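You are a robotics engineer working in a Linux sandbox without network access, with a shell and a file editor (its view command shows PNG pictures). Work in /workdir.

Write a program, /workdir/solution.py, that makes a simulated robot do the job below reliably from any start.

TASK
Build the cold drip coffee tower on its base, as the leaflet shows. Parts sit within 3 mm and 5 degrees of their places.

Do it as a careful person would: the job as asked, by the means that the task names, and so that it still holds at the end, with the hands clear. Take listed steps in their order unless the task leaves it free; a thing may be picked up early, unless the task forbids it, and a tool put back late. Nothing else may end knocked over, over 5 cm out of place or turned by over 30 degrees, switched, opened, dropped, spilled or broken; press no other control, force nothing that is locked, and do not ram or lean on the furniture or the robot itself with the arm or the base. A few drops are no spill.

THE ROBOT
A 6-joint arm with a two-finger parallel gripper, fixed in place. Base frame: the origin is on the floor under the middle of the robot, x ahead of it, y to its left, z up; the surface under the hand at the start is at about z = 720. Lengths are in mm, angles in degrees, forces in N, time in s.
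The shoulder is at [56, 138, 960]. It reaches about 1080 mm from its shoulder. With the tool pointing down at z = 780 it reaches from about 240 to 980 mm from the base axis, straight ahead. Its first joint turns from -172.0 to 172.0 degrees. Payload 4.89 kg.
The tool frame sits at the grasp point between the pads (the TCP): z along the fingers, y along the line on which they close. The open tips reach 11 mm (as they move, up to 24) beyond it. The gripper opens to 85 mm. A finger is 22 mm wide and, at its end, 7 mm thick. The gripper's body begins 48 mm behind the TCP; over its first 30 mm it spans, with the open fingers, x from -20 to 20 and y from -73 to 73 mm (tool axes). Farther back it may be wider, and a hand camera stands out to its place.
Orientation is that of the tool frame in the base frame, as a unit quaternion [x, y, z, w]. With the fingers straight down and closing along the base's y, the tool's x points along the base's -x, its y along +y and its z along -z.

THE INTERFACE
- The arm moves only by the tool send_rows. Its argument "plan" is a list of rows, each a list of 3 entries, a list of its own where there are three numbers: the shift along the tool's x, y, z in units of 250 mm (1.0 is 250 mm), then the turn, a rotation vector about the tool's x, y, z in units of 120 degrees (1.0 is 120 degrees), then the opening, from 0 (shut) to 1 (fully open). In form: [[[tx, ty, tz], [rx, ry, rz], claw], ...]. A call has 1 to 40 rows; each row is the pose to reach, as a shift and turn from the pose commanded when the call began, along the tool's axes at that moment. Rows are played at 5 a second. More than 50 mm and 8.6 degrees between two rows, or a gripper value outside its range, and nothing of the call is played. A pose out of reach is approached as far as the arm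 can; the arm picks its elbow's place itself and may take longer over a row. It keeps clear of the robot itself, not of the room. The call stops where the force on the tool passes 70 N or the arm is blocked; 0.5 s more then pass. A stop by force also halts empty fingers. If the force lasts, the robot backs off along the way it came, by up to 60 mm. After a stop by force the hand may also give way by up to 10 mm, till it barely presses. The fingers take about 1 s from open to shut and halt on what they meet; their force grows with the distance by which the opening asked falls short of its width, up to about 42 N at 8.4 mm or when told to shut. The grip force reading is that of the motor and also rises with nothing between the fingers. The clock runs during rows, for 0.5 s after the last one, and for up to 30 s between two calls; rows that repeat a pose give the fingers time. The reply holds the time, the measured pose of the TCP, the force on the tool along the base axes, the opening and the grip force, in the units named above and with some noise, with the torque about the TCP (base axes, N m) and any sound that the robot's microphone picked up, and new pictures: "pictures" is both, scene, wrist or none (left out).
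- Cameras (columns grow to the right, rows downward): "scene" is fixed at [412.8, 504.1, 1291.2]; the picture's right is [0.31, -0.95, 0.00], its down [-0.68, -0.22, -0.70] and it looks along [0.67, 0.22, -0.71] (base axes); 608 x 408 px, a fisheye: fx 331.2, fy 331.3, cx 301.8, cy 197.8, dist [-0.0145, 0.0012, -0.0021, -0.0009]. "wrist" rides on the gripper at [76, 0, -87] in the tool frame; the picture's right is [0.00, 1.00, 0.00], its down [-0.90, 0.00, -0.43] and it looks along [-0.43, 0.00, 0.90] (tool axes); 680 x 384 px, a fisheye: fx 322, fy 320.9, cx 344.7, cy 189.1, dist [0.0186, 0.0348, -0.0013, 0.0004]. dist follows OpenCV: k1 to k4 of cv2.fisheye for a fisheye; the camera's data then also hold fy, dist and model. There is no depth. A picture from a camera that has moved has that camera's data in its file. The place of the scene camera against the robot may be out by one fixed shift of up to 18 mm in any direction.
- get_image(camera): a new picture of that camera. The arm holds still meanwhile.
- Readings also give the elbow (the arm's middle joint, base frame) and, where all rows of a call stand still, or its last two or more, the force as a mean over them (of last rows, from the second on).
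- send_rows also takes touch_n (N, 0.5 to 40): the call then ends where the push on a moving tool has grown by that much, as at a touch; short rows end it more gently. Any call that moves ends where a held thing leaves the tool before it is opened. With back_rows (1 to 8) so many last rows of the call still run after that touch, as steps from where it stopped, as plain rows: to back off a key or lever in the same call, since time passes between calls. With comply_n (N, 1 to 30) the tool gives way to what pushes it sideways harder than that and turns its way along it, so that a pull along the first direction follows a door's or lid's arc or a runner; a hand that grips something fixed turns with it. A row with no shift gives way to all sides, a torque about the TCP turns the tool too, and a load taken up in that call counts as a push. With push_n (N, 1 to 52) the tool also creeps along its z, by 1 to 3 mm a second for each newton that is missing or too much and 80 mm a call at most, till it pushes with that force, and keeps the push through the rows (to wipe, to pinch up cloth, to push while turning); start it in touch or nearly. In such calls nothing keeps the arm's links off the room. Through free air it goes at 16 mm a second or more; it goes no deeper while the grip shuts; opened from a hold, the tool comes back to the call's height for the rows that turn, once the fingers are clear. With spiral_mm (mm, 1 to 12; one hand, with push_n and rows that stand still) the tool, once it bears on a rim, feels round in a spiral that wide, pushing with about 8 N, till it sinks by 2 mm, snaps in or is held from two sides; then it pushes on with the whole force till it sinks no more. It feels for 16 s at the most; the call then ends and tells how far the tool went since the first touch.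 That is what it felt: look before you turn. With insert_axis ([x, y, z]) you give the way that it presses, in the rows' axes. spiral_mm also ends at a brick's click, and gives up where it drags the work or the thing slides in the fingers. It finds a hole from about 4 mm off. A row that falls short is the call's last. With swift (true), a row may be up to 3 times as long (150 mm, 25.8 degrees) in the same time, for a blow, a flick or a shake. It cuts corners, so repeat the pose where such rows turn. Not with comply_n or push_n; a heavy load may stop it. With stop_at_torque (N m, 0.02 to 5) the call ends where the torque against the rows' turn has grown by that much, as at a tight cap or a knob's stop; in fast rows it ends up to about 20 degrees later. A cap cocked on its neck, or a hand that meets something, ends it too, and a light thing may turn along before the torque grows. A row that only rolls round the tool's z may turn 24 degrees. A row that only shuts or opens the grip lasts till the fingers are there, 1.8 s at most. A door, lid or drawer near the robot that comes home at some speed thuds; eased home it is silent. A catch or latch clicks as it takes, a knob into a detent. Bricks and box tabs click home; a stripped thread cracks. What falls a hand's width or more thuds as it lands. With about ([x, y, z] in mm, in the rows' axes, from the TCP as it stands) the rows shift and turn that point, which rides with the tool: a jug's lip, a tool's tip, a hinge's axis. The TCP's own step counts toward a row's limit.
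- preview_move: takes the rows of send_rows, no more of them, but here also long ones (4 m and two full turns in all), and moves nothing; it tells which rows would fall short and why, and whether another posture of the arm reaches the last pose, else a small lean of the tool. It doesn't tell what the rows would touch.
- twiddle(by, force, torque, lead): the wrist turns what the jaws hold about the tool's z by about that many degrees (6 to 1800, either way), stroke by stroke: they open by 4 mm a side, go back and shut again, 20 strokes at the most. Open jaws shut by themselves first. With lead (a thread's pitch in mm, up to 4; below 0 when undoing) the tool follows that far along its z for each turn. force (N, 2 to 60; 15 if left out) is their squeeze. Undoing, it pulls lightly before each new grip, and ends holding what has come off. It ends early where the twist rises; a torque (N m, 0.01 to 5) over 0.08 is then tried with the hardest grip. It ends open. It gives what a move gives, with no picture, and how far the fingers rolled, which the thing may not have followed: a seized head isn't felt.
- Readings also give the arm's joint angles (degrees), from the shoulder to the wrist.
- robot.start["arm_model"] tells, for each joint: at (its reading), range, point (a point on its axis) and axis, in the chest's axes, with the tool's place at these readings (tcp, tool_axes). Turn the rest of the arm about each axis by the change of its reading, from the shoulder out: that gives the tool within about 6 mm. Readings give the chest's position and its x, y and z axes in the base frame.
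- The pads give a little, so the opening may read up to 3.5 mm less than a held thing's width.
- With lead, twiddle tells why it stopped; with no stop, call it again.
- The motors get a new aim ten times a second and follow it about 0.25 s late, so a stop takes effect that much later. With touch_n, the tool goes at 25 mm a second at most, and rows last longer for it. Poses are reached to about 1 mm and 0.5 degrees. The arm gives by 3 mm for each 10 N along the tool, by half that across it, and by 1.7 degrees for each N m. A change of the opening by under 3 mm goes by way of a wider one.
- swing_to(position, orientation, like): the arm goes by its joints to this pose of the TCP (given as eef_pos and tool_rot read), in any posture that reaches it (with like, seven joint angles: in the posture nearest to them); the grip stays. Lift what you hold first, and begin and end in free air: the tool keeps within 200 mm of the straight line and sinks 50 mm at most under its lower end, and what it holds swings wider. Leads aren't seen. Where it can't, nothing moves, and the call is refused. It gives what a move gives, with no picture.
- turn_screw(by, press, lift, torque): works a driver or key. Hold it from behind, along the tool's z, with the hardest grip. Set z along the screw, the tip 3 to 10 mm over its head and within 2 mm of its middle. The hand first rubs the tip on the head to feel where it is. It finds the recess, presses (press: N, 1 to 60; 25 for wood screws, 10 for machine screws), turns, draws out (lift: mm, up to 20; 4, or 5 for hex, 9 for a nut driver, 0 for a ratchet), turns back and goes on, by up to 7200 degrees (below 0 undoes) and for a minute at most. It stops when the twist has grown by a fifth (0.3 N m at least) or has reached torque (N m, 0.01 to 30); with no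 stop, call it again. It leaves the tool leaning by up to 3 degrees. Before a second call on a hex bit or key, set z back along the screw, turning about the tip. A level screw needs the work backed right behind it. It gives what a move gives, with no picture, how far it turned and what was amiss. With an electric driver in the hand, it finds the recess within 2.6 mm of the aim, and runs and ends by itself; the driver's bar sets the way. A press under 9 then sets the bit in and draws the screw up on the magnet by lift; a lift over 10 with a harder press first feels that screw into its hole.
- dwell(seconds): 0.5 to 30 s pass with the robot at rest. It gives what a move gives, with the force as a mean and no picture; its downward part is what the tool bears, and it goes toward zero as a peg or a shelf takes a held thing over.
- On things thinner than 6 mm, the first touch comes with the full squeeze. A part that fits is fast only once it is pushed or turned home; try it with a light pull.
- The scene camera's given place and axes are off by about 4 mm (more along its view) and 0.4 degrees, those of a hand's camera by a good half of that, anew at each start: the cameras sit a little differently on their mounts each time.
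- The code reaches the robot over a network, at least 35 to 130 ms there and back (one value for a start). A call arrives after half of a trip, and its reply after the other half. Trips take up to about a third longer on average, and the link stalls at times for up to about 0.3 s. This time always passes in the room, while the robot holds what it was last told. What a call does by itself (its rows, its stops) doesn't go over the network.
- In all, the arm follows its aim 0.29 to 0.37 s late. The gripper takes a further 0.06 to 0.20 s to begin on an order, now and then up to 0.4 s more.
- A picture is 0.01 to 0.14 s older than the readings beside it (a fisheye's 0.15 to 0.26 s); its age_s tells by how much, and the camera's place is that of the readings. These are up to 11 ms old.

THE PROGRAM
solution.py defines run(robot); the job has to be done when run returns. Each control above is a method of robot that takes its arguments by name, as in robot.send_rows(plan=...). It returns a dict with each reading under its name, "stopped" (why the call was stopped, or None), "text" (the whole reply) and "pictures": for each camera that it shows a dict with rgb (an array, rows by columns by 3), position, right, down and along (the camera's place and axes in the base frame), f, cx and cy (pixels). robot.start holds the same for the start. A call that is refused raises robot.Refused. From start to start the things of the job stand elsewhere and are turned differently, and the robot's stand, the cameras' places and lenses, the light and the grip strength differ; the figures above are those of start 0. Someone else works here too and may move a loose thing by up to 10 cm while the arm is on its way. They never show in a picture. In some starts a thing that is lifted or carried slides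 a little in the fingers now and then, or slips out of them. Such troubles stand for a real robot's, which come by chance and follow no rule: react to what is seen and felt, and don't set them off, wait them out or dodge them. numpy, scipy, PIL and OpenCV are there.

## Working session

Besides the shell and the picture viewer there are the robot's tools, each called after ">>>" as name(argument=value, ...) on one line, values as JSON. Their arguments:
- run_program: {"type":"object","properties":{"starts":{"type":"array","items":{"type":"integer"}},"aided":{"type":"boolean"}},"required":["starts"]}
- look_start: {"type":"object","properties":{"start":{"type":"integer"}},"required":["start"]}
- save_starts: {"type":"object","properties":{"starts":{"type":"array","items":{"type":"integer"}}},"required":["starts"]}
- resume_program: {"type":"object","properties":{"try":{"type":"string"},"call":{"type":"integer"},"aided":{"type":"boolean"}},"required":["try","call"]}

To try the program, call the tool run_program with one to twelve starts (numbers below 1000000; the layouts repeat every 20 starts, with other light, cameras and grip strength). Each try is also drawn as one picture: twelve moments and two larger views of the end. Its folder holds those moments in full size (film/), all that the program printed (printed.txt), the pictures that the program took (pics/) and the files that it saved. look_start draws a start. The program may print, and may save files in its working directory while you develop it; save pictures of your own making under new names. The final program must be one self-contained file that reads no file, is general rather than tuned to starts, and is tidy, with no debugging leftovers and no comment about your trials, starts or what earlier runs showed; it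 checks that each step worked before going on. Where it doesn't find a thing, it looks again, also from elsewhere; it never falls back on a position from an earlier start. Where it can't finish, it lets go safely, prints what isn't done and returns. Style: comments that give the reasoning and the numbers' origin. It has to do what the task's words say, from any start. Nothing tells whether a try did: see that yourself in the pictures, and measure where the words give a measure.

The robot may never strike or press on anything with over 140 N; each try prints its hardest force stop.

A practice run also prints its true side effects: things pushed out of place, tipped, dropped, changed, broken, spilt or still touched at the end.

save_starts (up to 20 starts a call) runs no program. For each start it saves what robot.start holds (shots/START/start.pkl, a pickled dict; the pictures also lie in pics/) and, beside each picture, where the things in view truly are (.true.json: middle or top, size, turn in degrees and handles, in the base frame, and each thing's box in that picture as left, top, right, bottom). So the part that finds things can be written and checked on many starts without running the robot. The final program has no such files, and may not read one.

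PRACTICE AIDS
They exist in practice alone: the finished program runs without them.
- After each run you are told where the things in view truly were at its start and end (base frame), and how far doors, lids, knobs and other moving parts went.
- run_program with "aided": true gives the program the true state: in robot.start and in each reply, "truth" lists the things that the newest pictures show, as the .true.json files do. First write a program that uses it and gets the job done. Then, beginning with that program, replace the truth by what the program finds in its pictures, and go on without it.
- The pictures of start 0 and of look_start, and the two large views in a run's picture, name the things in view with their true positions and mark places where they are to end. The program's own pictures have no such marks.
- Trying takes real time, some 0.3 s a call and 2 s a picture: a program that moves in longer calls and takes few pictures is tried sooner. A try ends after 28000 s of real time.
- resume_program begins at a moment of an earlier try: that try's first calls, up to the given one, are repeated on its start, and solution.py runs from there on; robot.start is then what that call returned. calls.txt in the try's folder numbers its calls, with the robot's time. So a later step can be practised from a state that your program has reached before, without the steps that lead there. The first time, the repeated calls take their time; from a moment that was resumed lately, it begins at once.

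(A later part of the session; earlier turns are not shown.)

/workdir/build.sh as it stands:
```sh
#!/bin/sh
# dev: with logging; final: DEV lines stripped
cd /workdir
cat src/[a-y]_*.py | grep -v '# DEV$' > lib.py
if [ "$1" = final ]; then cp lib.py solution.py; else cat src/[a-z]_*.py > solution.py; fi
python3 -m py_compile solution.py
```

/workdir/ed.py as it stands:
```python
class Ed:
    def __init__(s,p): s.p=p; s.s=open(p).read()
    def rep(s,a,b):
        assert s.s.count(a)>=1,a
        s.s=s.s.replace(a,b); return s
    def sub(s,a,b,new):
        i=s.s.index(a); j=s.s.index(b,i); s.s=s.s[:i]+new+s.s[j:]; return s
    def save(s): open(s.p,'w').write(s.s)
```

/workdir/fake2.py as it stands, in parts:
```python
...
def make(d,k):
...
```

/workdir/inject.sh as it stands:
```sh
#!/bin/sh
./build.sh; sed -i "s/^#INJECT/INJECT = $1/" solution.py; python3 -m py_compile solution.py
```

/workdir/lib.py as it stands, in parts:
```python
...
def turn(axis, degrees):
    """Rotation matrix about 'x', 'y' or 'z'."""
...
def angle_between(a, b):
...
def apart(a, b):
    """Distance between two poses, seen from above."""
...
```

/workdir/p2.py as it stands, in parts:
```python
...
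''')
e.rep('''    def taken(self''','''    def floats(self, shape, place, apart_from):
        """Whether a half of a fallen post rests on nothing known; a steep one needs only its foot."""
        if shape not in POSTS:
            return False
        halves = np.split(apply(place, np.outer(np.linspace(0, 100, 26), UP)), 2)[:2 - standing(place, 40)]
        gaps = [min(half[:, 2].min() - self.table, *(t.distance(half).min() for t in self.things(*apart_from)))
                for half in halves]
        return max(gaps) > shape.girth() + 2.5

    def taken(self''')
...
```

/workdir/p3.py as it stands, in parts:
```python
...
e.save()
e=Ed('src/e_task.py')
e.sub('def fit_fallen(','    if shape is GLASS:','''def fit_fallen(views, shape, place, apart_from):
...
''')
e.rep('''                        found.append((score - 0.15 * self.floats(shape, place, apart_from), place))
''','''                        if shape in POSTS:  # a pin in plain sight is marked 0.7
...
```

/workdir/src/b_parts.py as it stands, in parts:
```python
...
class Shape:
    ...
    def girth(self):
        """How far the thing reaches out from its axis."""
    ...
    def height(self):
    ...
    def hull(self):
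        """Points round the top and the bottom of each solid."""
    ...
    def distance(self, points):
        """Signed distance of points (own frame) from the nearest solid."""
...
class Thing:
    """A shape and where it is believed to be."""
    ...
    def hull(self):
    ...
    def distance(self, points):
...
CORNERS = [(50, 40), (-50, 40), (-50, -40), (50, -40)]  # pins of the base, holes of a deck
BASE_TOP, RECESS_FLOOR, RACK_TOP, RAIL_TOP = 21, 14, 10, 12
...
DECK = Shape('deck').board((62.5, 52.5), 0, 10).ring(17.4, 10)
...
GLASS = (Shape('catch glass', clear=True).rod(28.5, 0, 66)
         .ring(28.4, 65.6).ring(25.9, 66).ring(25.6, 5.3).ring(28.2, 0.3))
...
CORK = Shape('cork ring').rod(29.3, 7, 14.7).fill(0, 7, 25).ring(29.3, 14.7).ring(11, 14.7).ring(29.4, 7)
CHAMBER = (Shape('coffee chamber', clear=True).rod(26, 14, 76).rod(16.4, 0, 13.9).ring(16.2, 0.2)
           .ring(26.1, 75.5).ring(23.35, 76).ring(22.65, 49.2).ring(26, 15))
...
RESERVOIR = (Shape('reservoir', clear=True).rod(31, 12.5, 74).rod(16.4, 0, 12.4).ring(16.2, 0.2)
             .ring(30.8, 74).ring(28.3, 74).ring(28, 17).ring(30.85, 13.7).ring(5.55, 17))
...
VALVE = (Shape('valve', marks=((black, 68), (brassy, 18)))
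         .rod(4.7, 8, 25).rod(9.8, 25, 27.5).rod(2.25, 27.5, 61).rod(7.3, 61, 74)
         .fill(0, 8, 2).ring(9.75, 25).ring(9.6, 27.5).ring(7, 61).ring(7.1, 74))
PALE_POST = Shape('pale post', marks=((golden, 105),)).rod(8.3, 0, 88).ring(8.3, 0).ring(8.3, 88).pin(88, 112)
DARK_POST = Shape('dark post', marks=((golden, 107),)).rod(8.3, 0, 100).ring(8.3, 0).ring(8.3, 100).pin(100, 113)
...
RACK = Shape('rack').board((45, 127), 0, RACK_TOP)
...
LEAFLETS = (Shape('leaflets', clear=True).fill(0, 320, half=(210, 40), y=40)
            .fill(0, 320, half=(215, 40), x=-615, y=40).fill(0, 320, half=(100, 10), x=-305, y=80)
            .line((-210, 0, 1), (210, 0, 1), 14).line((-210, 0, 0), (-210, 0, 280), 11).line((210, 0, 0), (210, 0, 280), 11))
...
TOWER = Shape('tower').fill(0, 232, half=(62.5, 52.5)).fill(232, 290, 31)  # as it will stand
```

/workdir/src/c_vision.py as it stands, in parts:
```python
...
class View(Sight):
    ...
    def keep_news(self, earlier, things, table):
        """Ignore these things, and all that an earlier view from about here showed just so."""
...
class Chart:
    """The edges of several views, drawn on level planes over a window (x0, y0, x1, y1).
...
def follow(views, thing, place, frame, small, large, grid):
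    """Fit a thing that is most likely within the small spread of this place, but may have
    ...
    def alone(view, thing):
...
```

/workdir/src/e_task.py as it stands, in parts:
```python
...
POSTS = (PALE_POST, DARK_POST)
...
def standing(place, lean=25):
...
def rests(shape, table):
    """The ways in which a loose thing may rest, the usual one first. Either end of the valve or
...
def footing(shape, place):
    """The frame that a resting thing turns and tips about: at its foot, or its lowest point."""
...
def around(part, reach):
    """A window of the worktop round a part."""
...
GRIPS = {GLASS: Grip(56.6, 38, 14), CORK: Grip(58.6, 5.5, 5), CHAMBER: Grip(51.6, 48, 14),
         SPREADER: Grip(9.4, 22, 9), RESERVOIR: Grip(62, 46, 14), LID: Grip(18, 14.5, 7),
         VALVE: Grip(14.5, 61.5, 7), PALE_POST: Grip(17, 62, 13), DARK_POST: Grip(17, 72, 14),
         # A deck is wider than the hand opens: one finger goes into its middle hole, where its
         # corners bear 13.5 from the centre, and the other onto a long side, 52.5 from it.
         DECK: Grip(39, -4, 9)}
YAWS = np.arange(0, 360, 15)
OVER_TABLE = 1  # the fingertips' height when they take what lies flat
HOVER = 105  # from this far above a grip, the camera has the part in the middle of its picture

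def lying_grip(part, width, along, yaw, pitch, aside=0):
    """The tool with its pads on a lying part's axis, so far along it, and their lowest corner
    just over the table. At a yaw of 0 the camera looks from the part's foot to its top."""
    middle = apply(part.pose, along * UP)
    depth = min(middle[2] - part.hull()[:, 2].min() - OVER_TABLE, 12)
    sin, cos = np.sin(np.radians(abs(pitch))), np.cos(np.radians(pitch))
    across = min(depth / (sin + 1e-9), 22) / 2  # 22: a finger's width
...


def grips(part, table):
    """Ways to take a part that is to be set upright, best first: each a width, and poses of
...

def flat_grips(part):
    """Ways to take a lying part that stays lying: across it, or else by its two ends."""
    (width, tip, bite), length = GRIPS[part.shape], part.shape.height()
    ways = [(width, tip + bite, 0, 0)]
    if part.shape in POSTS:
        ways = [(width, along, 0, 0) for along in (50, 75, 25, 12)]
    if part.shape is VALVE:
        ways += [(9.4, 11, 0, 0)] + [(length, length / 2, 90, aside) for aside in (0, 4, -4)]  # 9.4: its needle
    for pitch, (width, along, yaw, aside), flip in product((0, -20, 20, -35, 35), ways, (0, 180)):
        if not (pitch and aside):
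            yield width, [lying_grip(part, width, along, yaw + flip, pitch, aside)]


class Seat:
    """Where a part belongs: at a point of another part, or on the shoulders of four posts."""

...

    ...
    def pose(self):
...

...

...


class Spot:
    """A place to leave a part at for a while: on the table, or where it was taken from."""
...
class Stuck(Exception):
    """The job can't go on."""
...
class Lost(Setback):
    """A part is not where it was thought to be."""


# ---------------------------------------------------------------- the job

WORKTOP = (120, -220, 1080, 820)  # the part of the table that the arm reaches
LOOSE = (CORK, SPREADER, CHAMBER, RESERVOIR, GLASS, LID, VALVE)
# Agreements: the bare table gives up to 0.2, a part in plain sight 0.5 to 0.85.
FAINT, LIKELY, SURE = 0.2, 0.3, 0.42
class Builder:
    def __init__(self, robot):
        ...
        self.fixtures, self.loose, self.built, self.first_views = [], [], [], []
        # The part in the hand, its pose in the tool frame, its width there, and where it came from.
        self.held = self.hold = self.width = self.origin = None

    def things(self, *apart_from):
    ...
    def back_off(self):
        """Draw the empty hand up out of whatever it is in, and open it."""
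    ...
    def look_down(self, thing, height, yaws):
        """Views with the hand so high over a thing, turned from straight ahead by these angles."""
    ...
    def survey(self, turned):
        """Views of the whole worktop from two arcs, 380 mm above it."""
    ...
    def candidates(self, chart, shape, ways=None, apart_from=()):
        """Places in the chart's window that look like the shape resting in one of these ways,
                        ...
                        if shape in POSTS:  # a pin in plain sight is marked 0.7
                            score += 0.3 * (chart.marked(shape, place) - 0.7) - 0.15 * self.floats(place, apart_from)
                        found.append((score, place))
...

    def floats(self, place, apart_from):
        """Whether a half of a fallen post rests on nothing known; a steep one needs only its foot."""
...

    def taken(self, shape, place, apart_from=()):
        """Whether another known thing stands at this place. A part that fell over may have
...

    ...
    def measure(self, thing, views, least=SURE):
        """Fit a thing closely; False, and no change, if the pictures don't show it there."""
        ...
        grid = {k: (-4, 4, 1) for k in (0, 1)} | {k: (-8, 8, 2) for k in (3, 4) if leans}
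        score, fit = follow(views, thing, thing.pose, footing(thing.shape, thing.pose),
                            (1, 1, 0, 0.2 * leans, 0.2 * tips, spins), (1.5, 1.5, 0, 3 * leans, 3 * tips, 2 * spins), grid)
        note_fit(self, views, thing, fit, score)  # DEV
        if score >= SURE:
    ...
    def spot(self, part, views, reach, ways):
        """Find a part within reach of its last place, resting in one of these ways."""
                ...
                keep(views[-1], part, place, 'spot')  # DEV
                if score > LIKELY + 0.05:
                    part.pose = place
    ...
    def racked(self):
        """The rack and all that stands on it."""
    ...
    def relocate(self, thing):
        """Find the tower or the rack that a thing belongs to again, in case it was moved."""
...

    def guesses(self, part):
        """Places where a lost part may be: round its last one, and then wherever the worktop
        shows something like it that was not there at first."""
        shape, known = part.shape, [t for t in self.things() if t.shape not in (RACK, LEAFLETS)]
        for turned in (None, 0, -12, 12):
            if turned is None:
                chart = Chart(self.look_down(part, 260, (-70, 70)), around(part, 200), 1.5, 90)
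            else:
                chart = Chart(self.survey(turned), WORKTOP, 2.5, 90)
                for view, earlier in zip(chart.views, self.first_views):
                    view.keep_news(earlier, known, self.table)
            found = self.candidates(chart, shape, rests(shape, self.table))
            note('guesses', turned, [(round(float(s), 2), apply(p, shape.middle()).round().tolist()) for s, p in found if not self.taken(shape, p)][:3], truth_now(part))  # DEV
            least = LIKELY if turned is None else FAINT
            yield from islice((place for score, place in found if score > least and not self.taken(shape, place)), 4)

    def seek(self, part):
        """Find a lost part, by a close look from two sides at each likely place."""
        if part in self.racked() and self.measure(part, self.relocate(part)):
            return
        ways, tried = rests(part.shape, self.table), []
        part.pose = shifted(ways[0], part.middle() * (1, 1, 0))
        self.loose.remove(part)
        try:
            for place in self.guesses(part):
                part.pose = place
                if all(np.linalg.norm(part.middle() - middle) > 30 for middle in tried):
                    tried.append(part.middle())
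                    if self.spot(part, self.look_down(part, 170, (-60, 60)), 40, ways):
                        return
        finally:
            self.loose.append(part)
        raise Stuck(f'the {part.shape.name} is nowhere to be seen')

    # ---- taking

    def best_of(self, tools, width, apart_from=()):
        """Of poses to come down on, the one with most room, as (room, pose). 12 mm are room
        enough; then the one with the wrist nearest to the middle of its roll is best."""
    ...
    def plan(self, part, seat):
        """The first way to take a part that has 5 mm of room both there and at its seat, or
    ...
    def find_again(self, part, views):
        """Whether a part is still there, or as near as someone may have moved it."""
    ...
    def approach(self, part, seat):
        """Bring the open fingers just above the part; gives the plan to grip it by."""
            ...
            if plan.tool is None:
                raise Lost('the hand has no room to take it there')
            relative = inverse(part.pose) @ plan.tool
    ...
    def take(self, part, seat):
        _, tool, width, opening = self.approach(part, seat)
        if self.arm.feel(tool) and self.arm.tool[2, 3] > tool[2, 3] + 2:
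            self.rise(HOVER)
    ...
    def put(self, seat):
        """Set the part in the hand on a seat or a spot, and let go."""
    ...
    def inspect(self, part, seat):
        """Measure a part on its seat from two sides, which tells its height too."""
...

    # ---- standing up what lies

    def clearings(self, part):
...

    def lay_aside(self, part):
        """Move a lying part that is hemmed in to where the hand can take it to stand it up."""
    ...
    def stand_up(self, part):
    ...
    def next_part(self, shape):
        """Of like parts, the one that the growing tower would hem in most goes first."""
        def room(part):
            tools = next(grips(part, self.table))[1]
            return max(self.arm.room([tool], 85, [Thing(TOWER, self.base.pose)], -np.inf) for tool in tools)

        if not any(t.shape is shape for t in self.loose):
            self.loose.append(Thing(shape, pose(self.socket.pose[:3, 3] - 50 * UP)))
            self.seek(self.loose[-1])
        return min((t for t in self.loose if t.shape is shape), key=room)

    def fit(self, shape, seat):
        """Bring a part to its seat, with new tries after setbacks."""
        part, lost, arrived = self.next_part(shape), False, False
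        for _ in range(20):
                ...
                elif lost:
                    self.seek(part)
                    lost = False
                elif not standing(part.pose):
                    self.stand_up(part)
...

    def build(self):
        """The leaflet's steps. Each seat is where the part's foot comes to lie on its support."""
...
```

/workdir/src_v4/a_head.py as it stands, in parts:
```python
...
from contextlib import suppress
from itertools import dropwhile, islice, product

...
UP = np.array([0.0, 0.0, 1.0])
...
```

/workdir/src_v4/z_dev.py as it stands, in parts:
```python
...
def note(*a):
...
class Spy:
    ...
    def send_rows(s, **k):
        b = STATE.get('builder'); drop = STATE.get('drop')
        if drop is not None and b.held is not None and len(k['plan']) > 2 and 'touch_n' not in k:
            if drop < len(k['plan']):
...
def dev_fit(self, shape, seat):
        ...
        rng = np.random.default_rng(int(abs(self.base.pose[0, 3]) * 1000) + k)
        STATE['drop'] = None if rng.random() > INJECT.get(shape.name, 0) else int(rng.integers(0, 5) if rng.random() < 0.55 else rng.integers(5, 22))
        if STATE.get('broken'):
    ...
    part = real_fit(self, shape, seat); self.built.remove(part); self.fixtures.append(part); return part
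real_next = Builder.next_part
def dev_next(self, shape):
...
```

```bash
cd /workdir && grep -h 'valve' runs/01[346]*/log.txt | grep -E 'spot|again' | awk '{print $3,$4,$5}' | sort | head -8 | tr '\n' ';'; cat > p4.py <<'E'
from ed import Ed
e=Ed('src/e_task.py')
e.sub('    def floats(','    def taken(','''    def floats(self, shape, place, apart_from):
        """Whether a fallen post is sunk in the table, or has a half that rests on nothing known.
        A steep one may be held by its foot alone."""
        halves = np.split(apply(place, np.outer(np.linspace(0, 100, 26), UP)), 2)[:2 - standing(place, 40)]
        gaps = [min(half[:, 2].min() - self.table, *(t.distance(half).min() for t in self.things(*apart_from)))
                for half in halves]
        return max(gaps) > shape.girth() + 2.5 or apply(place, shape.hull())[:, 2].min() < self.table - 2

''')
e.rep("self.floats(place, apart_from)","self.floats(shape, place, apart_from)")
e.sub('    def guesses(','    # ---- taking','''    def guesses(self, part):
        """Places where a lost part may be: round its last one, and then wherever the worktop
        shows something like it that was not there at first."""
        shape, known = part.shape, [t for t in self.things() if t.shape not in (RACK, LEAFLETS)]
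        for turned in (None, 0, -12, 12):
            if turned is None:
                chart = Chart(self.look_down(part, 260, ALL_ROUND), around(part, 200), 1.5, 90)
            else:
                chart = Chart(self.survey(turned), WORKTOP, 2.5, 90)
                for view, earlier in zip(chart.views, self.first_views):
                    view.keep_news(earlier, known, self.table)
            found = self.candidates(chart, shape, rests(shape, self.table))
            note('guesses', turned, [(round(float(s), 2), apply(p, shape.middle()).round().tolist()) for s, p in found if not self.taken(shape, p)][:3], truth_now(part))  # DEV
            least = LIKELY if turned is None else FAINT
            found = [Thing(shape, place) for score, place in found if score > least and not self.taken(shape, place)]
            for _ in range(3):
                if found:
                    yield found[0].pose
                    found = [t for t in found if np.linalg.norm(t.middle() - found[0].middle()) > 30]

    def seek(self, part):
        """Find a lost part: on the rack if it came from there, else by a close look at each guess."""
        ways, last = rests(part.shape, self.table), part.middle()
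        part.pose = self.origin
        if part in self.racked() and self.measure(part, self.relocate(part)):
            return
        part.pose = shifted(ways[0], last * (1, 1, 0))
        self.loose.remove(part)
        try:
            for part.pose in self.guesses(part):
                with suppress(Setback):
                    if self.spot(part, self.look_down(part, 170, ALL_ROUND), 40, ways):
                        return
        finally:
            self.loose.append(part)
        raise Stuck(f'the {part.shape.name} is nowhere to be seen')

''')
e.rep("LOOSE = (CORK,","ALL_ROUND = (-110, 0, 110)  # turns of the hand that put the camera on three sides of a thing\nLOOSE = (CORK,")
e.rep('''        _, tool, width, opening = self.approach(part, seat)
''','''        self.origin = part.pose
        _, tool, width, opening = self.approach(part, seat)
''')
e.rep('''            self.loose.append(Thing(shape, pose(self.socket.pose[:3, 3] - 50 * UP)))
''','''            self.origin = pose(self.socket.pose[:3, 3] - 50 * UP)  # unknown; the valve lies near the rack
            self.loose.append(Thing(shape, self.origin))
''')
# flat grips
e.rep('''def lying_grip(part, width, along, yaw, pitch, aside=0):
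    """The tool with its pads on a lying part's axis, so far along it, and their lowest corner
    just over the table. At a yaw of 0 the camera looks from the part's foot to its top."""
    middle = apply(part.pose, along * UP)
    depth = min(middle[2] - part.hull()[:, 2].min() - OVER_TABLE, 12)
''','''def lying_grip(part, width, along, yaw, pitch, aside=0, depth=12):
    """The tool with its pads on a lying part's axis, so far along it, and their lowest corner so
    deep under it, or just over the table. At a yaw of 0 the camera looks from foot to top."""
    middle = apply(part.pose, along * UP)
    depth = min(middle[2] - part.hull()[:, 2].min() - OVER_TABLE, depth)
''')
e.sub('def flat_grips(','class Seat:','''def flat_grips(part):
    """Ways to take a lying part that stays lying: across it, or else by its two ends. A shallow
    grip on a vessel keeps the fingers above a board that it has rolled against."""
    (width, tip, bite), length = GRIPS[part.shape], part.shape.height()
    ways = [(width, along, 0, 0, depth) for depth in ((12, 3) if part.shape.clear else (12,))
            for along in ACROSS.get(part.shape, [tip + bite])]
    if part.shape is VALVE:
        ways += [(9.4, 11, 0, 0, 12)]  # by its needle
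        ways += [(length, length / 2, 90, aside, 12) for aside in (0, 4, -4)]
    for pitch, (width, along, yaw, aside, depth), flip in product((0, -20, 20, -35, 35), ways, (0, 180)):
        if not (pitch and aside):
            yield width, [lying_grip(part, width, along, yaw + flip, pitch, aside, depth)]


''')
e.rep("YAWS = np.arange(0, 360, 15)\n","""# Where along its axis a lying part may be taken, nearest to its balance first.
ACROSS = {GLASS: (33, 12, 54), CHAMBER: (44, 25, 65), RESERVOIR: (43, 24, 63),
          PALE_POST: (50, 75, 25, 12), DARK_POST: (50, 75, 25, 90, 12)}
YAWS = np.arange(0, 360, 15)
""")
e.rep('''        """Of like parts, the one that the growing tower would hem in most goes first."""
        def room(part):
            tools = next(grips(part, self.table))[1]
            return max(self.arm.room([tool], 85, [Thing(TOWER, self.base.pose)], -np.inf) for tool in tools)
''','''        """Of like parts, the one that the growing tower would hem in most goes first, and one
        that lies goes last, when fewer stand round it."""
        def rank(part):
            tools, tower = next(grips(part, self.table))[1], [Thing(TOWER, self.base.pose)]
            return not standing(part.pose, 65), max(self.arm.room([tool], 85, tower, -np.inf) for tool in tools)
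''')
e.rep("if t.shape is shape), key=room)","if t.shape is shape), key=rank)")
e.rep('''                    self.seek(part)
                    lost = False
''','''                    self.seek(part)
                    part, lost = self.next_part(shape), False
''')
e.save()
e=Ed('src/a_head.py'); e.rep("dropwhile, islice, product","dropwhile, product"); e.save()
E
python3 p4.py && ./build.sh && (OMP_NUM_THREADS=1 timeout 560 python3 t39.py 3 7 > o0.txt 2>&1 & OMP_NUM_THREADS=1 timeout 560 python3 fake2.py 5 26 "[0,7,14,0,2,4,9,11]" > o1.txt 2>&1; wait); cat o0.txt o1.txt | grep -v '^$'
```

```text
PRINT valve: it;PRINT valve: the;PRINT valve: the;PRINT valve: the;PRINT valve: the;PRINT valve: the;PRINT valve: the;PRINT valve: the;3 runs/016_start81 [113, 114] (523, 482, 729) 99 s
  0.50 [519. 482. 734.] tilt 87 yaw 38 
  0.37 [519. 483. 730.] tilt 83 yaw 38 
  0.31 [523. 482. 725.] tilt 89 yaw 39 
  0.31 [509. 475. 730.] tilt 94 yaw -141 
  far  0.25 [529. 489. 755.] tilt 51 yaw 34 
7 runs/016_start78 [135, 136, 137, 138, 139, 140, 141] (740, 254, 729) 190 s
  0.46 [740. 254. 730.] tilt 87 yaw 136 
  0.46 [739. 254. 729.] tilt 88 yaw 136 
  0.45 [739. 254. 730.] tilt 88 yaw 136 
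  0.39 [740. 254. 733.] tilt 96 yaw 136 
  far  0.30 [789. 595. 776.] tilt 0 yaw 0 
start70 9 dark post low 8 tilt 43 gap 0 ['p0 gap9', 'p45 gap13'] ok t3
start73 14 reservoir low 0 tilt 90 gap 45 ['p45 gap50'] ok t1
start72 4 pale post low 10 tilt 28 gap 1 [] FAIL the hand has no room to take it there t32
start67 14 reservoir low 0 tilt 90 gap 35 ['p45 gap24'] ok t1
start68 4 pale post low 10 tilt 90 gap 0 [] FAIL the hand has no room to take it there t27
start74 2 pale post low 0 tilt 83 gap -0 ['p-20 gap11', 'p45 gap18'] ok t3
start68 14 reservoir low -0 tilt 41 gap 67 ['p45 gap55'] ok t1
start72 11 dark post low 21 tilt 90 gap 1 ['p45 gap13'] ok t1
start61 2 pale post low 0 tilt 76 gap -0 ['p20 gap5', 'p-35 gap7'] ok t2
start68 9 dark post low 0 tilt 102 gap 1 [] FAIL the hand has no room to take it there t65
start73 4 pale post low 10 tilt 28 gap 0 ['p-35 gap4', 'p45 gap9'] ok t9
start75 7 coffee chamber low 0 tilt 90 gap 134 ['p45 gap46'] ok t1
start71 11 dark post low 10 tilt 90 gap -0 ['p0 gap6', 'p45 gap9'] ok t3
start61 0 catch glass low -0 tilt 90 gap 71 ['p45 gap29'] ok t1
start73 7 coffee chamber low 0 tilt 56 gap 0 ['p-20 gap6', 'p35 gap13'] ok t3
start60 2 pale post low 10 tilt 90 gap 0 [] FAIL the hand has no room to take it there t9
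start64 0 catch glass low 0 tilt 90 gap 15 ['p35 gap14', 'p45 gap43'] ok t5
start64 0 catch glass low 0 tilt 90 gap 25 ['p35 gap17', 'p45 gap43'] ok t4
start62 0 catch glass low 0 tilt 90 gap 29 ['p0 gap19', 'p45 gap9'] ok t1
start63 4 pale post low 10 tilt 83 gap 0 [] FAIL the hand has no room to take it there t74
start70 11 dark post low 10 tilt 90 gap 0 ['p-20 gap6', 'p35 gap16'] ok t2
start73 7 coffee chamber low 0 tilt 56 gap 6 ['p45 gap19'] ok t1
start68 9 dark post low -0 tilt 102 gap 1 ['p20 gap5', 'p45 gap26'] ok t3
start74 14 reservoir low 0 tilt 90 gap 58 ['p0 gap33', 'p45 gap9'] ok t1
start60 11 dark post low 10 tilt 96 gap 0 ['p0 gap10', 'p45 gap19'] ok t2
start75 4 pale post low 10 tilt 83 gap -0 ['p45 gap7'] ok t2
```

```bash
cd /workdir && grep -c 'SETBACK valve' runs/01[346]*/log.txt | grep -v ':0' | tr '\n' ' '; grep -h ' spot valve' runs/01[346]*/log.txt | awk '{print $5}' | sort | head -8 | tr '\n' ' '; cat > p5.py <<'E'
from ed import Ed
e=Ed('src/e_task.py')
e.rep('''    """A part is not where it was thought to be."""
''','''    """A part is not where it was thought to be."""


class Hemmed(Setback):
    """Other things leave the hand no room to take a part."""
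''')
e.rep("raise Lost('the hand has no room to take it there')","raise Hemmed('the hand has no room to take it there')")
e.rep('''        # The part in the hand, its pose in the tool frame, its width there, and where it came from.
        self.held = self.hold = self.width = self.origin = None
''','''        self.held = self.hold = self.width = None  # the part in the hand, its pose and its width there
        self.latest = self.origin = None  # the part that the hand last went for, and where that was
''')
e.rep('''        self.origin = part.pose
        _, tool''','''        self.latest, self.origin = part, part.pose
        _, tool''')
e.rep('''        score, fit = follow(views, thing, thing.pose, footing(thing.shape, thing.pose),
                            (1, 1, 0, 0.2 * leans, 0.2 * tips, spins), (1.5, 1.5, 0, 3 * leans, 3 * tips, 2 * spins), grid)
''','''        small, large = (1, 1, 0, 0.2 * leans, 0.2 * tips, spins), (1.5, 1.5, 0, 3 * leans, 3 * tips, 2 * spins)
        if thing.shape in POSTS and not standing(thing.pose, 10):  # what it rests on is only a guess
            small = large = (2, 2, 3, 2 * leans, 3, 2)
        score, fit = follow(views, thing, thing.pose, footing(thing.shape, thing.pose), small, large, grid)
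''')
e.rep("    # ---- standing up what lies\n","    # ---- making room, and standing up what lies\n")
e.rep('''    def lay_aside(self''','''    def make_room(self, part):
        """Move the nearest standing part that may be in the hand's way to a clearing."""
        gaps = {t: t.distance(part.hull()).min() for t in self.loose
                if t is not part and t.shape not in (DECK, VALVE) and standing(t.pose)}
        for other in sorted((t for t in gaps if gaps[t] < 90), key=gaps.get):
            for point in [p for p in self.clearings(other) if part.distance(p[None])[0] > 130][:3]:
                spot = Spot(other.shape, pose(point))
                if self.plan(other, spot).tool is not None:
                    self.take(other, spot)
                    return self.put(spot)
        raise Lost('nothing that is in its way can be moved')

    def lay_aside(self''')
e.sub('''        part, lost, arrived = self.next_part(shape), False, False''','''    def build(self):''','''        part, trouble, arrived = self.next_part(shape), None, False
        for _ in range(25):
            try:
                if self.held is not None:
                    self.put(Spot(self.held.shape, self.origin))
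                elif arrived:  # also when it slipped just over the seat: it may have dropped in
                    self.inspect(part, seat)
                    self.loose.remove(part)
                    self.built.append(part)
                    return part
                elif trouble is Lost:
                    self.seek(self.latest)
                    part, trouble = self.next_part(shape), None
                elif trouble is Hemmed:
                    trouble = None
                    self.make_room(part)
                elif not standing(part.pose):
                    self.stand_up(part)
                else:
                    self.take(part, seat)
                    self.put(seat)
            except Setback as setback:
                print(f'{shape.name}: {setback}; trying again')
                note('SETBACK', shape.name, setback)  # DEV
                trouble = Lost if trouble is Lost else type(setback)
                if self.held is None:
                    self.back_off()
            arrived = not arrived and apart(part.pose, seat.pose) < 10
        raise Stuck(f'the {shape.name} could not be fitted')

''')
e.save()
E
python3 p5.py && ./build.sh && sed -n '/def lay_aside/,/# ---- building/p' src/e_task.py | head -5
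```

```text
runs/013_start61/log.txt:1 runs/013_start65/log.txt:12 0.43 0.43 0.43 0.46 0.47 0.48 0.48 0.49     def lay_aside(self, part):
        """Move a lying part that is hemmed in to where the hand can take it to stand it up."""
        flat = lying(part.shape, ROLLS_ON[part.shape], (0, 0))
        for point, yaw in product(self.clearings(part), sorted(wrap(YAWS[::3]), key=abs)):
            there = Thing(part.shape, pose(point, turn('z', heading(part.pose[:3, 2]) + yaw)) @ flat)
```

```bash
cd /workdir && cat > p6.py <<'E'
from ed import Ed
e=Ed('src/z_dev.py')
e.rep("if drop is not None and b.held is not None and","if drop is not None and b.held is not None and STATE['takes'] > STATE['skip'] and")
e.sub("        STATE['drop'] = None if rng","real_next =","""        STATE['drop'] = None if rng.random() > INJECT.get(shape.name, 0) else int(rng.integers(3, 6) if rng.random() < (0.3 if shape in POSTS else 0.6) else rng.integers(7, 11))
        STATE['takes'], STATE['skip'] = 0, int(shape is VALVE and rng.random() < 0.7)
        try: return real_fit(self, shape, seat)
        except Stuck as e:
            note('FAILED', e, truth_now(STATE['part'])); STATE['drop'] = None
            raise
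    return real_fit(self, shape, seat)
real_take = Builder.take
def dev_take(self, part, seat):
    STATE['takes'] = STATE.get('takes', 0) + 1
    return real_take(self, part, seat)
Builder.take = dev_take
""")
e.save()
e=Ed('src/e_task.py')
e.rep("if score > LIKELY + 0.05:","if score > SURE - 0.04:")
e.save()
E
python3 p6.py && ./build.sh && cat > t40.py <<'E'
from t39 import *
import fake2
# replay: seek on recorded views
d='runs/016_start76'; V,b=setup(d,[114,115]); b.loose=[t for t in b.fixtures if t.shape in POSTS]; b.fixtures=[t for t in b.fixtures if t.shape not in POSTS]
calls=iter([[114,115],[125,126]]); b.look_down=lambda *a:load(d,next(calls)); b.relocate=lambda t:load(d,[114,115])
part=Thing(DARK_POST,pose((552,462,830))); b.origin=pose((553,461,730)); b.loose.append(part); t=time.time()
lib.rests=lambda s,z,r=lib.rests:r(s,z)[:4]
b.seek(part); print(part.middle(),angle_between(part.pose[:3,2],UP),time.time()-t, b.find_again(part,load(d,[126])), b.measure(part,load(d,[125,126])),part.middle())
d='runs/016_start81'; V,b=setup(d,[113,114]); part=Thing(DARK_POST,pose((519,482,734),turn('z',38)@turn('y',87))@pose((0,0,-56.5))); b.loose=[part]
print(b.find_again(part,V[:1]),part.middle(),b.measure(part,V),part.middle(),angle_between(part.pose[:3,2],UP))
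E
cat > t41.py <<'E'
from fake2 import *
# whole fit() loop with a fake arm: hemmed-in posts
rng=np.random.default_rng(int(sys.argv[1])); dirs=sorted(glob.glob('runs/01[34]_*'))
for i in range(int(sys.argv[2])):
    d=dirs[rng.integers(len(dirs))]; k=5
    b=make(d,k); part=b.next_part(PALE_POST); home=part.pose[:3,3]*(1,1,0)
    ways=[w for w in rests(part.shape,b.table) if not standing(w)]
    for _ in range(2000):
        p=pose(b.rack.pose[:3,3]*(1,1,0)+np.r_[rng.normal(0,25,2),0],turn('z',rng.uniform(0,360)))@ways[rng.integers(len(ways))]
        if not b.floats(part.shape,p,[part]) and min(t.distance(apply(p,np.outer(np.arange(10,100,4),UP))).min() for t in b.things(part))>7.5: break
    part.pose=p; t0=time.time(); res='ok'; b.inspect=lambda *a:None; b.seek=lambda t:b.out.append('seek')
    mr=b.make_room; b.make_room=lambda t:(b.out.append('ROOM'),mr(t))
    lib.print=lambda *a:None
    try: b.fit(PALE_POST,Seat([b.base],(*CORNERS[3],BASE_TOP)))
    except Stuck as e: res='FAIL '+str(e)
    print(d[-7:],'tilt %.0f'%angle_between(p[:3,2],UP),b.out,res,'t%.0f'%(time.time()-t0),flush=True)
E
(OMP_NUM_THREADS=1 timeout 500 python3 t40.py > o0.txt 2>&1; OMP_NUM_THREADS=1 timeout 300 python3 t41.py 2 6 >> o0.txt 2>&1 ) & OMP_NUM_THREADS=1 timeout 500 python3 t41.py 1 8 > o1.txt 2>&1; wait; cat o0.txt o1.txt | cut -c1-220
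```

```text
[540.13 475.29 789.82] 20.79070441521778 17.98981547355652 True True [541.24 474.6  786.22]
True [518.11 484.13 731.99] True [518.47 483.43 730.62] 84.63167720793948
start73 tilt 28 ['ROOM', 'p-8 gap38', 'p20 gap4', 'p45 gap23', 'p0 gap12'] ok t16
start73 tilt 28 ['p20 gap4', 'p45 gap23', 'p0 gap12'] ok t7
start63 tilt 90 ['ROOM', 'p0 gap28', 'p-35 gap2', 'p45 gap20', 'p0 gap13'] ok t43
start68 tilt 28 ['p0 gap1', 'p45 gap26', 'p0 gap13'] ok t4
start74 tilt 28 ['p0 gap8', 'p45 gap13', 'p0 gap13'] ok t2
start68 tilt 28 ['p20 gap11', 'p45 gap26', 'p0 gap13'] ok t3
start67 tilt 28 ['p-20 gap4', 'p45 gap25', 'p0 gap12'] ok t5
start67 tilt 28 ['ROOM', 'p16 gap8', 'p45 gap14', 'p0 gap12'] ok t12
start75 tilt 83 ['p-20 gap6', 'p45 gap22', 'p0 gap13'] ok t3
start64 tilt 90 ['p0 gap3', 'p45 gap21', 'p0 gap12'] ok t3
start71 tilt 28 ['p-35 gap1', 'p35 gap13', 'p0 gap14'] ok t4
start72 tilt 83 ['p-20 gap5', 'p45 gap21', 'p0 gap13'] ok t3
start72 tilt 28 ['ROOM', 'p0 gap16', 'p-35 gap5', 'p0 gap13'] ok t11
start69 tilt 90 ['ROOM', 'p0 gap35', 'p-20 gap1', 'p45 gap9', 'p0 gap16'] ok t21
```

```bash
cd /workdir && ./inject.sh "{'pale post':.55,'dark post':.55,'catch glass':1,'coffee chamber':1,'reservoir':1,'valve':1,'drip spreader':.7,'cork ring':.4,'lid':.4,'deck':.3}" && grep -n "^INJECT" solution.py
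```

```text
1748:INJECT = None
1749:INJECT = {'pale post':.55,'dark post':.55,'catch glass':1,'coffee chamber':1,'reservoir':1,'valve':1,'drip spreader':.7,'cork ring':.4,'lid':.4,'deck':.3}
```

>>> run_program(starts=[82,83,84,85,86,87], aided=true)

```text
start 82: the program ran to its end; ended at 2645 s after 1005 calls; force stops 0; side effects: none; picture: runs/017_start82/film.png
truly, at the start (base frame, mm): tower base middle [532.0, 341.0, 737.0], turned -63.0 degrees; pale post middle [317.0, 450.0, 786.0], turned -46.0 degrees; pale post middle [390.0, 449.0, 786.0], turned -46.0 degrees; pale post middle [392.0, 523.0, 786.0], turned -46.0 degrees; pale post middle [465.0, 521.0, 786.0], turned -46.0 degrees; holed deck middle [617.0, 486.0, 737.0], turned -45.0 degrees; dark post middle [353.0, 413.0, 786.0], turned -46.0 degrees; dark post middle [354.0, 486.0, 786.0], turned -46.0 degrees; dark post middle [428.0, 485.0, 786.0], turned -46.0 degrees; dark post middle [429.0, 559.0, 786.0], turned -46.0 degrees; holed deck middle [727.0, 376.0, 737.0], turned -45.0 degrees; catch glass middle [392.0, 279.0, 753.0], turned -171.0 degrees; cork ring middle [469.0, 182.0, 727.0], turned -128.0 degrees; coffee chamber middle [296.0, 205.0, 758.0], turned -100.0 degrees; drip spreader middle [583.0, 202.0, 740.0], turned 136.0 degrees; water reservoir middle [768.0, 224.0, 757.0], turned 51.0 degrees
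truly, at the end (base frame, mm): tower base middle [532.0, 341.0, 737.0], turned -63.0 degrees; pale post middle [518.0, 279.0, 797.0], turned -120.0 degrees; pale post middle [474.0, 368.0, 797.0], turned -17.0 degrees; pale post middle [546.0, 404.0, 797.0], turned -109.0 degrees; holed deck middle [533.0, 341.0, 834.0], turned 116.0 degrees; dark post middle [419.0, 385.0, 733.0], turned 42.0 degrees; dark post middle [545.0, 404.0, 896.0], turned -59.0 degrees; dark post middle [591.0, 314.0, 896.0], turned -75.0 degrees; dark post middle [491.0, 430.0, 729.0], turned -84.0 degrees; holed deck middle [727.0, 376.0, 737.0], turned -45.0 degrees; catch glass middle [532.0, 342.0, 767.0], turned -158.0 degrees; cork ring middle [532.0, 342.0, 801.0], turned -97.0 degrees; coffee chamber middle [533.0, 341.0, 863.0], turned -87.0 degrees; drip spreader middle [533.0, 341.0, 894.0], turned -16.0 degrees; water reservoir middle [768.0, 224.0, 757.0], turned 51.0 degrees; drip valve middle [510.0, 652.0, 729.0], turned 27.0 degrees
catch glass: it slipped out of the fingers; trying again
pale post: it slipped out of the fingers; trying again
pale post: it slipped out of the fingers; trying again
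pale post: it slipped out of the fingers; trying again
deck: it slipped out of the fingers; trying again
coffee chamber: it slipped out of the fingers; trying again
drip spreader: it slipped out of the fingers; trying again
dark post: it slipped out of the fingers; trying again
dark post: it slipped out of the fingers; trying again
dark post: it is not where it was; trying again
dark post: it slipped out of the fingers; trying again
dark post: it is not where it was; trying again
dark post: it is not where it was; trying again
dark post: it is not where it was; trying again
dark post: it is not where it was; trying again
dark post: it does not go in; trying again
dark post: it does not go in; trying again
dark post: it is not where it was; trying again
dark post: it is not where it was; trying again
dark post: it is not where it was; trying again
dark post: it is not where it was; trying again
dark post: it is not where it was; trying again
Stopped: the dark post could not be fitted. Not fitted: dark post, dark post, upper deck, reservoir, valve, lid.

start 83: the program ran to its end; ended at 956 s after 455 calls; force stops 0; side effects: none; picture: runs/017_start83/film.png
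truly, at the start (base frame, mm): tower base middle [645.0, 252.0, 737.0], turned -38.0 degrees; pale post middle [436.0, 331.0, 786.0], turned -45.0 degrees; pale post middle [509.0, 331.0, 786.0], turned -45.0 degrees; pale post middle [509.0, 404.0, 786.0], turned -45.0 degrees; pale post middle [583.0, 404.0, 786.0], turned -45.0 degrees; holed deck middle [723.0, 380.0, 737.0], turned -45.0 degrees; dark post middle [472.0, 294.0, 786.0], turned -45.0 degrees; dark post middle [472.0, 368.0, 786.0], turned -45.0 degrees; dark post middle [546.0, 368.0, 786.0], turned -45.0 degrees; dark post middle [546.0, 441.0, 786.0], turned -45.0 degrees; holed deck middle [833.0, 270.0, 737.0], turned -45.0 degrees; catch glass middle [711.0, -74.0, 753.0], turned -163.0 degrees; cork ring middle [791.0, 166.0, 727.0], turned 136.0 degrees; coffee chamber middle [549.0, 135.0, 758.0], turned 122.0 degrees; drip spreader middle [426.0, 409.0, 740.0], turned 133.0 degrees; water reservoir middle [687.0, 102.0, 757.0], turned 137.0 degrees
truly, at the end (base frame, mm): tower base middle [645.0, 252.0, 737.0], turned -38.0 degrees; pale post middle [581.0, 251.0, 797.0], turned -30.0 degrees; pale post middle [709.0, 252.0, 797.0], turned -30.0 degrees; pale post middle [630.0, 314.0, 797.0], turned -30.0 degrees; pale post middle [429.0, 86.0, 729.0], turned 19.0 degrees; holed deck middle [723.0, 380.0, 737.0], turned -45.0 degrees; dark post middle [472.0, 294.0, 786.0], turned -45.0 degrees; dark post middle [472.0, 368.0, 786.0], turned -45.0 degrees; dark post middle [375.0, 241.0, 776.0], turned -60.0 degrees; dark post middle [546.0, 441.0, 786.0], turned -45.0 degrees; holed deck middle [833.0, 270.0, 737.0], turned -45.0 degrees; catch glass middle [645.0, 251.0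, 767.0], turned -129.0 degrees; cork ring middle [645.0, 251.0, 801.0], turned 136.0 degrees; coffee chamber middle [549.0, 135.0, 758.0], turned 122.0 degrees; drip spreader middle [426.0, 409.0, 740.0], turned 133.0 degrees; water reservoir middle [687.0, 102.0, 757.0], turned 137.0 degrees
catch glass: it slipped out of the fingers; trying again
pale post: it slipped out of the fingers; trying again
pale post: it slipped out of the fingers; trying again
pale post: the hand has no room to take it there; trying again
pale post: it does not go in; trying again
pale post: it does not go in; trying again
pale post: the hand has no room to set it down; trying again
pale post: the hand has no room to set it down; trying again
pale post: the hand has no room to set it down; trying again
pale post: the hand has no room to set it down; trying again
pale post: the hand has no room to set it down; trying again
pale post: the hand has no room to set it down; trying again
pale post: the hand has no room to set it down; trying again
pale post: the hand has no room to set it down; trying again
pale post: the hand has no room to set it down; trying again
pale post: the hand has no room to set it down; trying again
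pale post: the hand has no room to set it down; trying again
pale post: the hand has no room to set it down; trying again
pale post: the hand has no room to set it down; trying again
pale post: the hand has no room to set it down; trying again
pale post: the hand has no room to set it down; trying again
pale post: the hand has no room to set it down; trying again
pale post: the hand has no room to set it down; trying again
pale post: the hand has no room to set it down; trying again
pale post: the hand has no room to set it down; trying again
pale post: the hand has no room to set it down; trying again
Stopped: the pale post could not be fitted. Not fitted: pale post, lower deck, coffee chamber, drip spreader, dark post, dark post, dark post, dark post, upper deck, reservoir, valve, lid.

start 84: the program ran to its end; ended at 2992 s after 1063 calls; force stops 0; side effects: none; picture: runs/017_start84/film.png
truly, at the start (base frame, mm): tower base middle [558.0, 256.0, 737.0], turned -36.0 degrees; pale post middle [283.0, 430.0, 786.0], turned -42.0 degrees; pale post middle [356.0, 434.0, 786.0], turned -42.0 degrees; pale post middle [352.0, 508.0, 786.0], turned -42.0 degrees; pale post middle [425.0, 512.0, 786.0], turned -42.0 degrees; holed deck middle [571.0, 458.0, 737.0], turned -46.0 degrees; dark post middle [321.0, 395.0, 786.0], turned -42.0 degrees; dark post middle [317.0, 469.0, 786.0], turned -42.0 degrees; dark post middle [391.0, 473.0, 786.0], turned -42.0 degrees; dark post middle [387.0, 546.0, 786.0], turned -42.0 degrees; holed deck middle [679.0, 346.0, 737.0], turned -46.0 degrees; catch glass middle [421.0, 315.0, 753.0], turned -74.0 degrees; cork ring middle [663.0, 173.0, 727.0], turned -47.0 degrees; coffee chamber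 middle [587.0, 92.0, 758.0], turned -169.0 degrees; drip spreader middle [449.0, 420.0, 740.0], turned -42.0 degrees; water reservoir middle [772.0, 206.0, 757.0], turned 82.0 degrees
truly, at the end (base frame, mm): tower base middle [559.0, 256.0, 737.0], turned -36.0 degrees; pale post middle [494.0, 253.0, 797.0], turned -31.0 degrees; pale post middle [541.0, 317.0, 797.0], turned -31.0 degrees; pale post middle [575.0, 193.0, 797.0], turned 5.0 degrees; pale post middle [623.0, 258.0, 797.0], turned -30.0 degrees; holed deck middle [558.0, 255.0, 834.0], turned 144.0 degrees; dark post middle [393.0, 354.0, 729.0], turned -133.0 degrees; dark post middle [542.0, 318.0, 896.0], turned -75.0 degrees; dark post middle [622.0, 257.0, 896.0], turned -75.0 degrees; dark post middle [428.0, 529.0, 738.0], turned -147.0 degrees; holed deck middle [679.0, 346.0, 737.0], turned -46.0 degrees; catch glass middle [558.0, 256.0, 767.0], turned -148.0 degrees; cork ring middle [558.0, 256.0, 801.0], turned -35.0 degrees; coffee chamber middle [558.0, 255.0, 863.0], turned -97.0 degrees; drip spreader middle [557.0, 256.0, 894.0], turned -56.0 degrees; water reservoir middle [772.0, 206.0, 757.0], turned 82.0 degrees
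catch glass: it slipped out of the fingers; trying again
cork ring: it slipped out of the fingers; trying again
pale post: it slipped out of the fingers; trying again
pale post: it slipped out of the fingers; trying again
pale post: it slipped out of the fingers; trying again
coffee chamber: it slipped out of the fingers; trying again
drip spreader: it slipped out of the fingers; trying again
dark post: it slipped out of the fingers; trying again
dark post: it slipped out of the fingers; trying again
dark post: it slipped out of the fingers; trying again
dark post: it is not where it was; trying again
dark post: it is not seen clearly; trying again
dark post: it is not where it was; trying again
dark post: it is not where it was; trying again
dark post: it is not where it was; trying again
dark post: it is not where it was; trying again
dark post: it is not where it was; trying again
dark post: it is not where it was; trying again
dark post: it is not seen clearly; trying again
dark post: it is not where it was; trying again
dark post: it is not where it was; trying again
dark post: it is not where it was; trying again
Stopped: the dark post could not be fitted. Not fitted: dark post, dark post, upper deck, reservoir, valve, lid.

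start 85: the program ran to its end; ended at 144 s after 65 calls; force stops 0; side effects: none; picture: runs/017_start85/film.png
truly, at the start (base frame, mm): tower base middle [633.0, 156.0, 737.0], turned -39.0 degrees; pale post middle [400.0, 296.0, 786.0], turned -45.0 degrees; pale post middle [474.0, 296.0, 786.0], turned -45.0 degrees; pale post middle [474.0, 369.0, 786.0], turned -45.0 degrees; pale post middle [547.0, 369.0, 786.0], turned -45.0 degrees; holed deck middle [672.0, 348.0, 737.0], turned -51.0 degrees; dark post middle [437.0, 259.0, 786.0], turned -45.0 degrees; dark post middle [437.0, 332.0, 786.0], turned -45.0 degrees; dark post middle [511.0, 332.0, 786.0], turned -45.0 degrees; dark post middle [511.0, 406.0, 786.0], turned -45.0 degrees; holed deck middle [771.0, 227.0, 737.0], turned -51.0 degrees; catch glass middle [779.0, 43.0, 753.0], turned -97.0 degrees; cork ring middle [593.0, -19.0, 727.0], turned 114.0 degrees; coffee chamber middle [476.0, 193.0, 758.0], turned -42.0 degrees; drip spreader middle [499.0, 115.0, 740.0], turned 60.0 degrees; water reservoir middle [632.0, -112.0, 757.0], turned 113.0 degrees
truly, at the end (base frame, mm): tower base middle [633.0, 156.0, 737.0], turned -39.0 degrees; pale post middle [400.0, 296.0, 786.0], turned -45.0 degrees; pale post middle [474.0, 296.0, 786.0], turned -45.0 degrees; pale post middle [474.0, 369.0, 786.0], turned -45.0 degrees; pale post middle [547.0, 369.0, 786.0], turned -45.0 degrees; holed deck middle [672.0, 348.0, 737.0], turned -51.0 degrees; dark post middle [437.0, 259.0, 786.0], turned -45.0 degrees; dark post middle [437.0, 332.0, 786.0], turned -45.0 degrees; dark post middle [511.0, 332.0, 786.0], turned -45.0 degrees; dark post middle [511.0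, 406.0, 786.0], turned -45.0 degrees; holed deck middle [771.0, 227.0, 737.0], turned -51.0 degrees; catch glass middle [779.0, 43.0, 753.0], turned -97.0 degrees; cork ring middle [593.0, -19.0, 727.0], turned 114.0 degrees; coffee chamber middle [476.0, 193.0, 758.0], turned -42.0 degrees; drip spreader middle [499.0, 115.0, 740.0], turned 60.0 degrees; water reservoir middle [632.0, -112.0, 757.0], turned 113.0 degrees
Stopped: the base, the decks and the rack were not all found. Not fitted: catch glass, cork ring, pale post, pale post, pale post, pale post, lower deck, coffee chamber, drip spreader, dark post, dark post, dark post, dark post, upper deck, reservoir, valve, lid.

start 86: the program ran to its end; ended at 3040 s after 1029 calls; force stops 0; side effects: none; picture: runs/017_start86/film.png
truly, at the start (base frame, mm): tower base middle [442.0, 223.0, 737.0], turned 44.0 degrees; pale post middle [318.0, 508.0, 786.0], turned -59.0 degrees; pale post middle [390.0, 490.0, 786.0], turned -59.0 degrees; pale post middle [408.0, 561.0, 786.0], turned -59.0 degrees; pale post middle [479.0, 543.0, 786.0], turned -59.0 degrees; holed deck middle [652.0, 522.0, 737.0], turned -45.0 degrees; dark post middle [345.0, 463.0, 786.0], turned -59.0 degrees; dark post middle [363.0, 534.0, 786.0], turned -59.0 degrees; dark post middle [434.0, 516.0, 786.0], turned -59.0 degrees; dark post middle [453.0, 587.0, 786.0], turned -59.0 degrees; holed deck middle [762.0, 412.0, 737.0], turned -45.0 degrees; catch glass middle [701.0, 291.0, 753.0], turned 93.0 degrees; cork ring middle [626.0, 191.0, 727.0], turned -17.0 degrees; coffee chamber middle [570.0, 113.0, 758.0], turned 49.0 degrees; drip spreader middle [581.0, 722.0, 740.0], turned 145.0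 degrees; water reservoir middle [598.0, 351.0, 757.0], turned 0.0 degrees
truly, at the end (base frame, mm): tower base middle [442.0, 223.0, 737.0], turned 44.0 degrees; pale post middle [434.0, 159.0, 797.0], turned -136.0 degrees; pale post middle [450.0, 286.0, 797.0], turned -135.0 degrees; pale post middle [506.0, 228.0, 797.0], turned 149.0 degrees; pale post middle [379.0, 217.0, 797.0], turned -120.0 degrees; holed deck middle [442.0, 223.0, 834.0], turned -136.0 degrees; dark post middle [450.0, 286.0, 896.0], turned -69.0 degrees; dark post middle [379.0, 217.0, 896.0], turned -90.0 degrees; dark post middle [364.0, 401.0, 729.0], turned -58.0 degrees; dark post middle [516.0, 531.0, 737.0], turned -146.0 degrees; holed deck middle [762.0, 412.0, 737.0], turned -45.0 degrees; catch glass middle [443.0, 223.0, 767.0], turned 126.0 degrees; cork ring middle [443.0, 224.0, 801.0], turned -1.0 degrees; coffee chamber middle [442.0, 223.0, 863.0], turned 67.0 degrees; drip spreader middle [443.0, 224.0, 894.0], turned 132.0 degrees; water reservoir middle [598.0, 351.0, 757.0], turned 0.0 degrees
catch glass: it slipped out of the fingers; trying again
pale post: it slipped out of the fingers; trying again
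pale post: it slipped out of the fingers; trying again
coffee chamber: it slipped out of the fingers; trying again
drip spreader: it slipped out of the fingers; trying again
dark post: it slipped out of the fingers; trying again
dark post: it is not where it was; trying again
dark post: it slipped out of the fingers; trying again
dark post: it slipped out of the fingers; trying again
dark post: it is not where it was; trying again
dark post: it is not where it was; trying again
dark post: it is not where it was; trying again
dark post: it is not where it was; trying again
dark post: it is not where it was; trying again
dark post: it is not where it was; trying again
dark post: it is not where it was; trying again
dark post: it is not where it was; trying again
dark post: it is not where it was; trying again
dark post: it is not where it was; trying again
dark post: it is not where it was; trying again
dark post: it is not where it was; trying again
Stopped: the dark post could not be fitted. Not fitted: dark post, dark post, upper deck, reservoir, valve, lid.

start 87: the program ran to its end; ended at 3131 s after 1207 calls; force stops 0; side effects: syrups chocolate head tipped; syrups chocolate head was pushed out of place; picture: runs/017_start87/film.png
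truly, at the start (base frame, mm): tower base middle [536.0, 287.0, 737.0], turned -41.0 degrees; pale post middle [220.0, 356.0, 786.0], turned -35.0 degrees; pale post middle [292.0, 369.0, 786.0], turned -35.0 degrees; pale post middle [279.0, 441.0, 786.0], turned -35.0 degrees; pale post middle [351.0, 454.0, 786.0], turned -35.0 degrees; holed deck middle [533.0, 489.0, 737.0], turned -44.0 degrees; dark post middle [263.0, 326.0, 786.0], turned -35.0 degrees; dark post middle [249.0, 399.0, 786.0], turned -35.0 degrees; dark post middle [322.0, 412.0, 786.0], turned -35.0 degrees; dark post middle [309.0, 484.0, 786.0], turned -35.0 degrees; holed deck middle [645.0, 380.0, 737.0], turned -44.0 degrees; catch glass middle [701.0, 62.0, 753.0], turned -17.0 degrees; cork ring middle [741.0, 279.0, 727.0], turned -152.0 degrees; coffee chamber middle [463.0, 134.0, 758.0], turned -2.0 degrees; drip spreader middle [338.0, 197.0, 740.0], turned 132.0 degrees; water reservoir middle [634.0, 140.0, 757.0], turned 30.0 degrees
truly, at the end (base frame, mm): dark post middle [524.0, 351.0, 895.0], turned -74.0 degrees; dark post middle [472.0, 290.0, 895.0], turned -89.0 degrees; dark post middle [600.0, 285.0, 895.0], turned -68.0 degrees; dark post middle [240.0, 476.0, 734.0], turned 89.0 degrees; holed deck middle [645.0, 380.0, 737.0], turned -44.0 degrees; coffee chamber middle [536.0, 286.0, 863.0], turned -21.0 degrees; drip spreader middle [536.0, 286.0, 894.0], turned 132.0 degrees; water reservoir middle [634.0, 140.0, 757.0], turned 30.0 degrees; drip valve middle [179.0, 360.0, 729.0], turned 8.0 degrees; walnut lid middle [557.0, 21.0, 734.0], turned -36.0 degrees; pump head middle [260.0, 492.0, 729.0], turned 75.0 degrees; screw collar middle [166.0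, 541.0, 729.0], turned -45.0 degrees; pump head middle [281.0, 550.0, 732.0], turned -45.0 degrees; peg board middle [301.0, 428.0, 736.0], turned -35.0 degrees; screw collar middle [226.0, 601.0, 729.0], turned -45.0 degrees; pump head middle [341.0, 610.0, 732.0], turned -45.0 degrees
catch glass: it slipped out of the fingers; trying again
cork ring: it slipped out of the fingers; trying again
pale post: it slipped out of the fingers; trying again
pale post: it slipped out of the fingers; trying again
pale post: it slipped out of the fingers; trying again
pale post: the hand has no room to take it there; trying again
pale post: it slipped out of the fingers; trying again
pale post: the arm has no free way; trying again
coffee chamber: it slipped out of the fingers; trying again
dark post: it slipped out of the fingers; trying again
dark post: it slipped out of the fingers; trying again
dark post: it slipped out of the fingers; trying again
dark post: it is not where it was; trying again
dark post: it is not where it was; trying again
dark post: it is not where it was; trying again
dark post: it is not where it was; trying again
dark post: it is not where it was; trying again
dark post: it is not where it was; trying again
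dark post: it is not where it was; trying again
dark post: it slipped out of the fingers; trying again
dark post: the arm has no free way; trying again
dark post: it does not go in; trying again
dark post: it does not go in; trying again
dark post: the hand has no room to set it down; trying again
dark post: the hand has no room to set it down; trying again
dark post: the hand has no room to set it down; trying again
dark post: the hand has no room to set it down; trying again
dark post: the hand has no room to set it down; trying again
dark post: the hand has no room to set it down; trying again
Stopped: the dark post could not be fitted. Not fitted: dark post, upper deck, reservoir, valve, lid.
```

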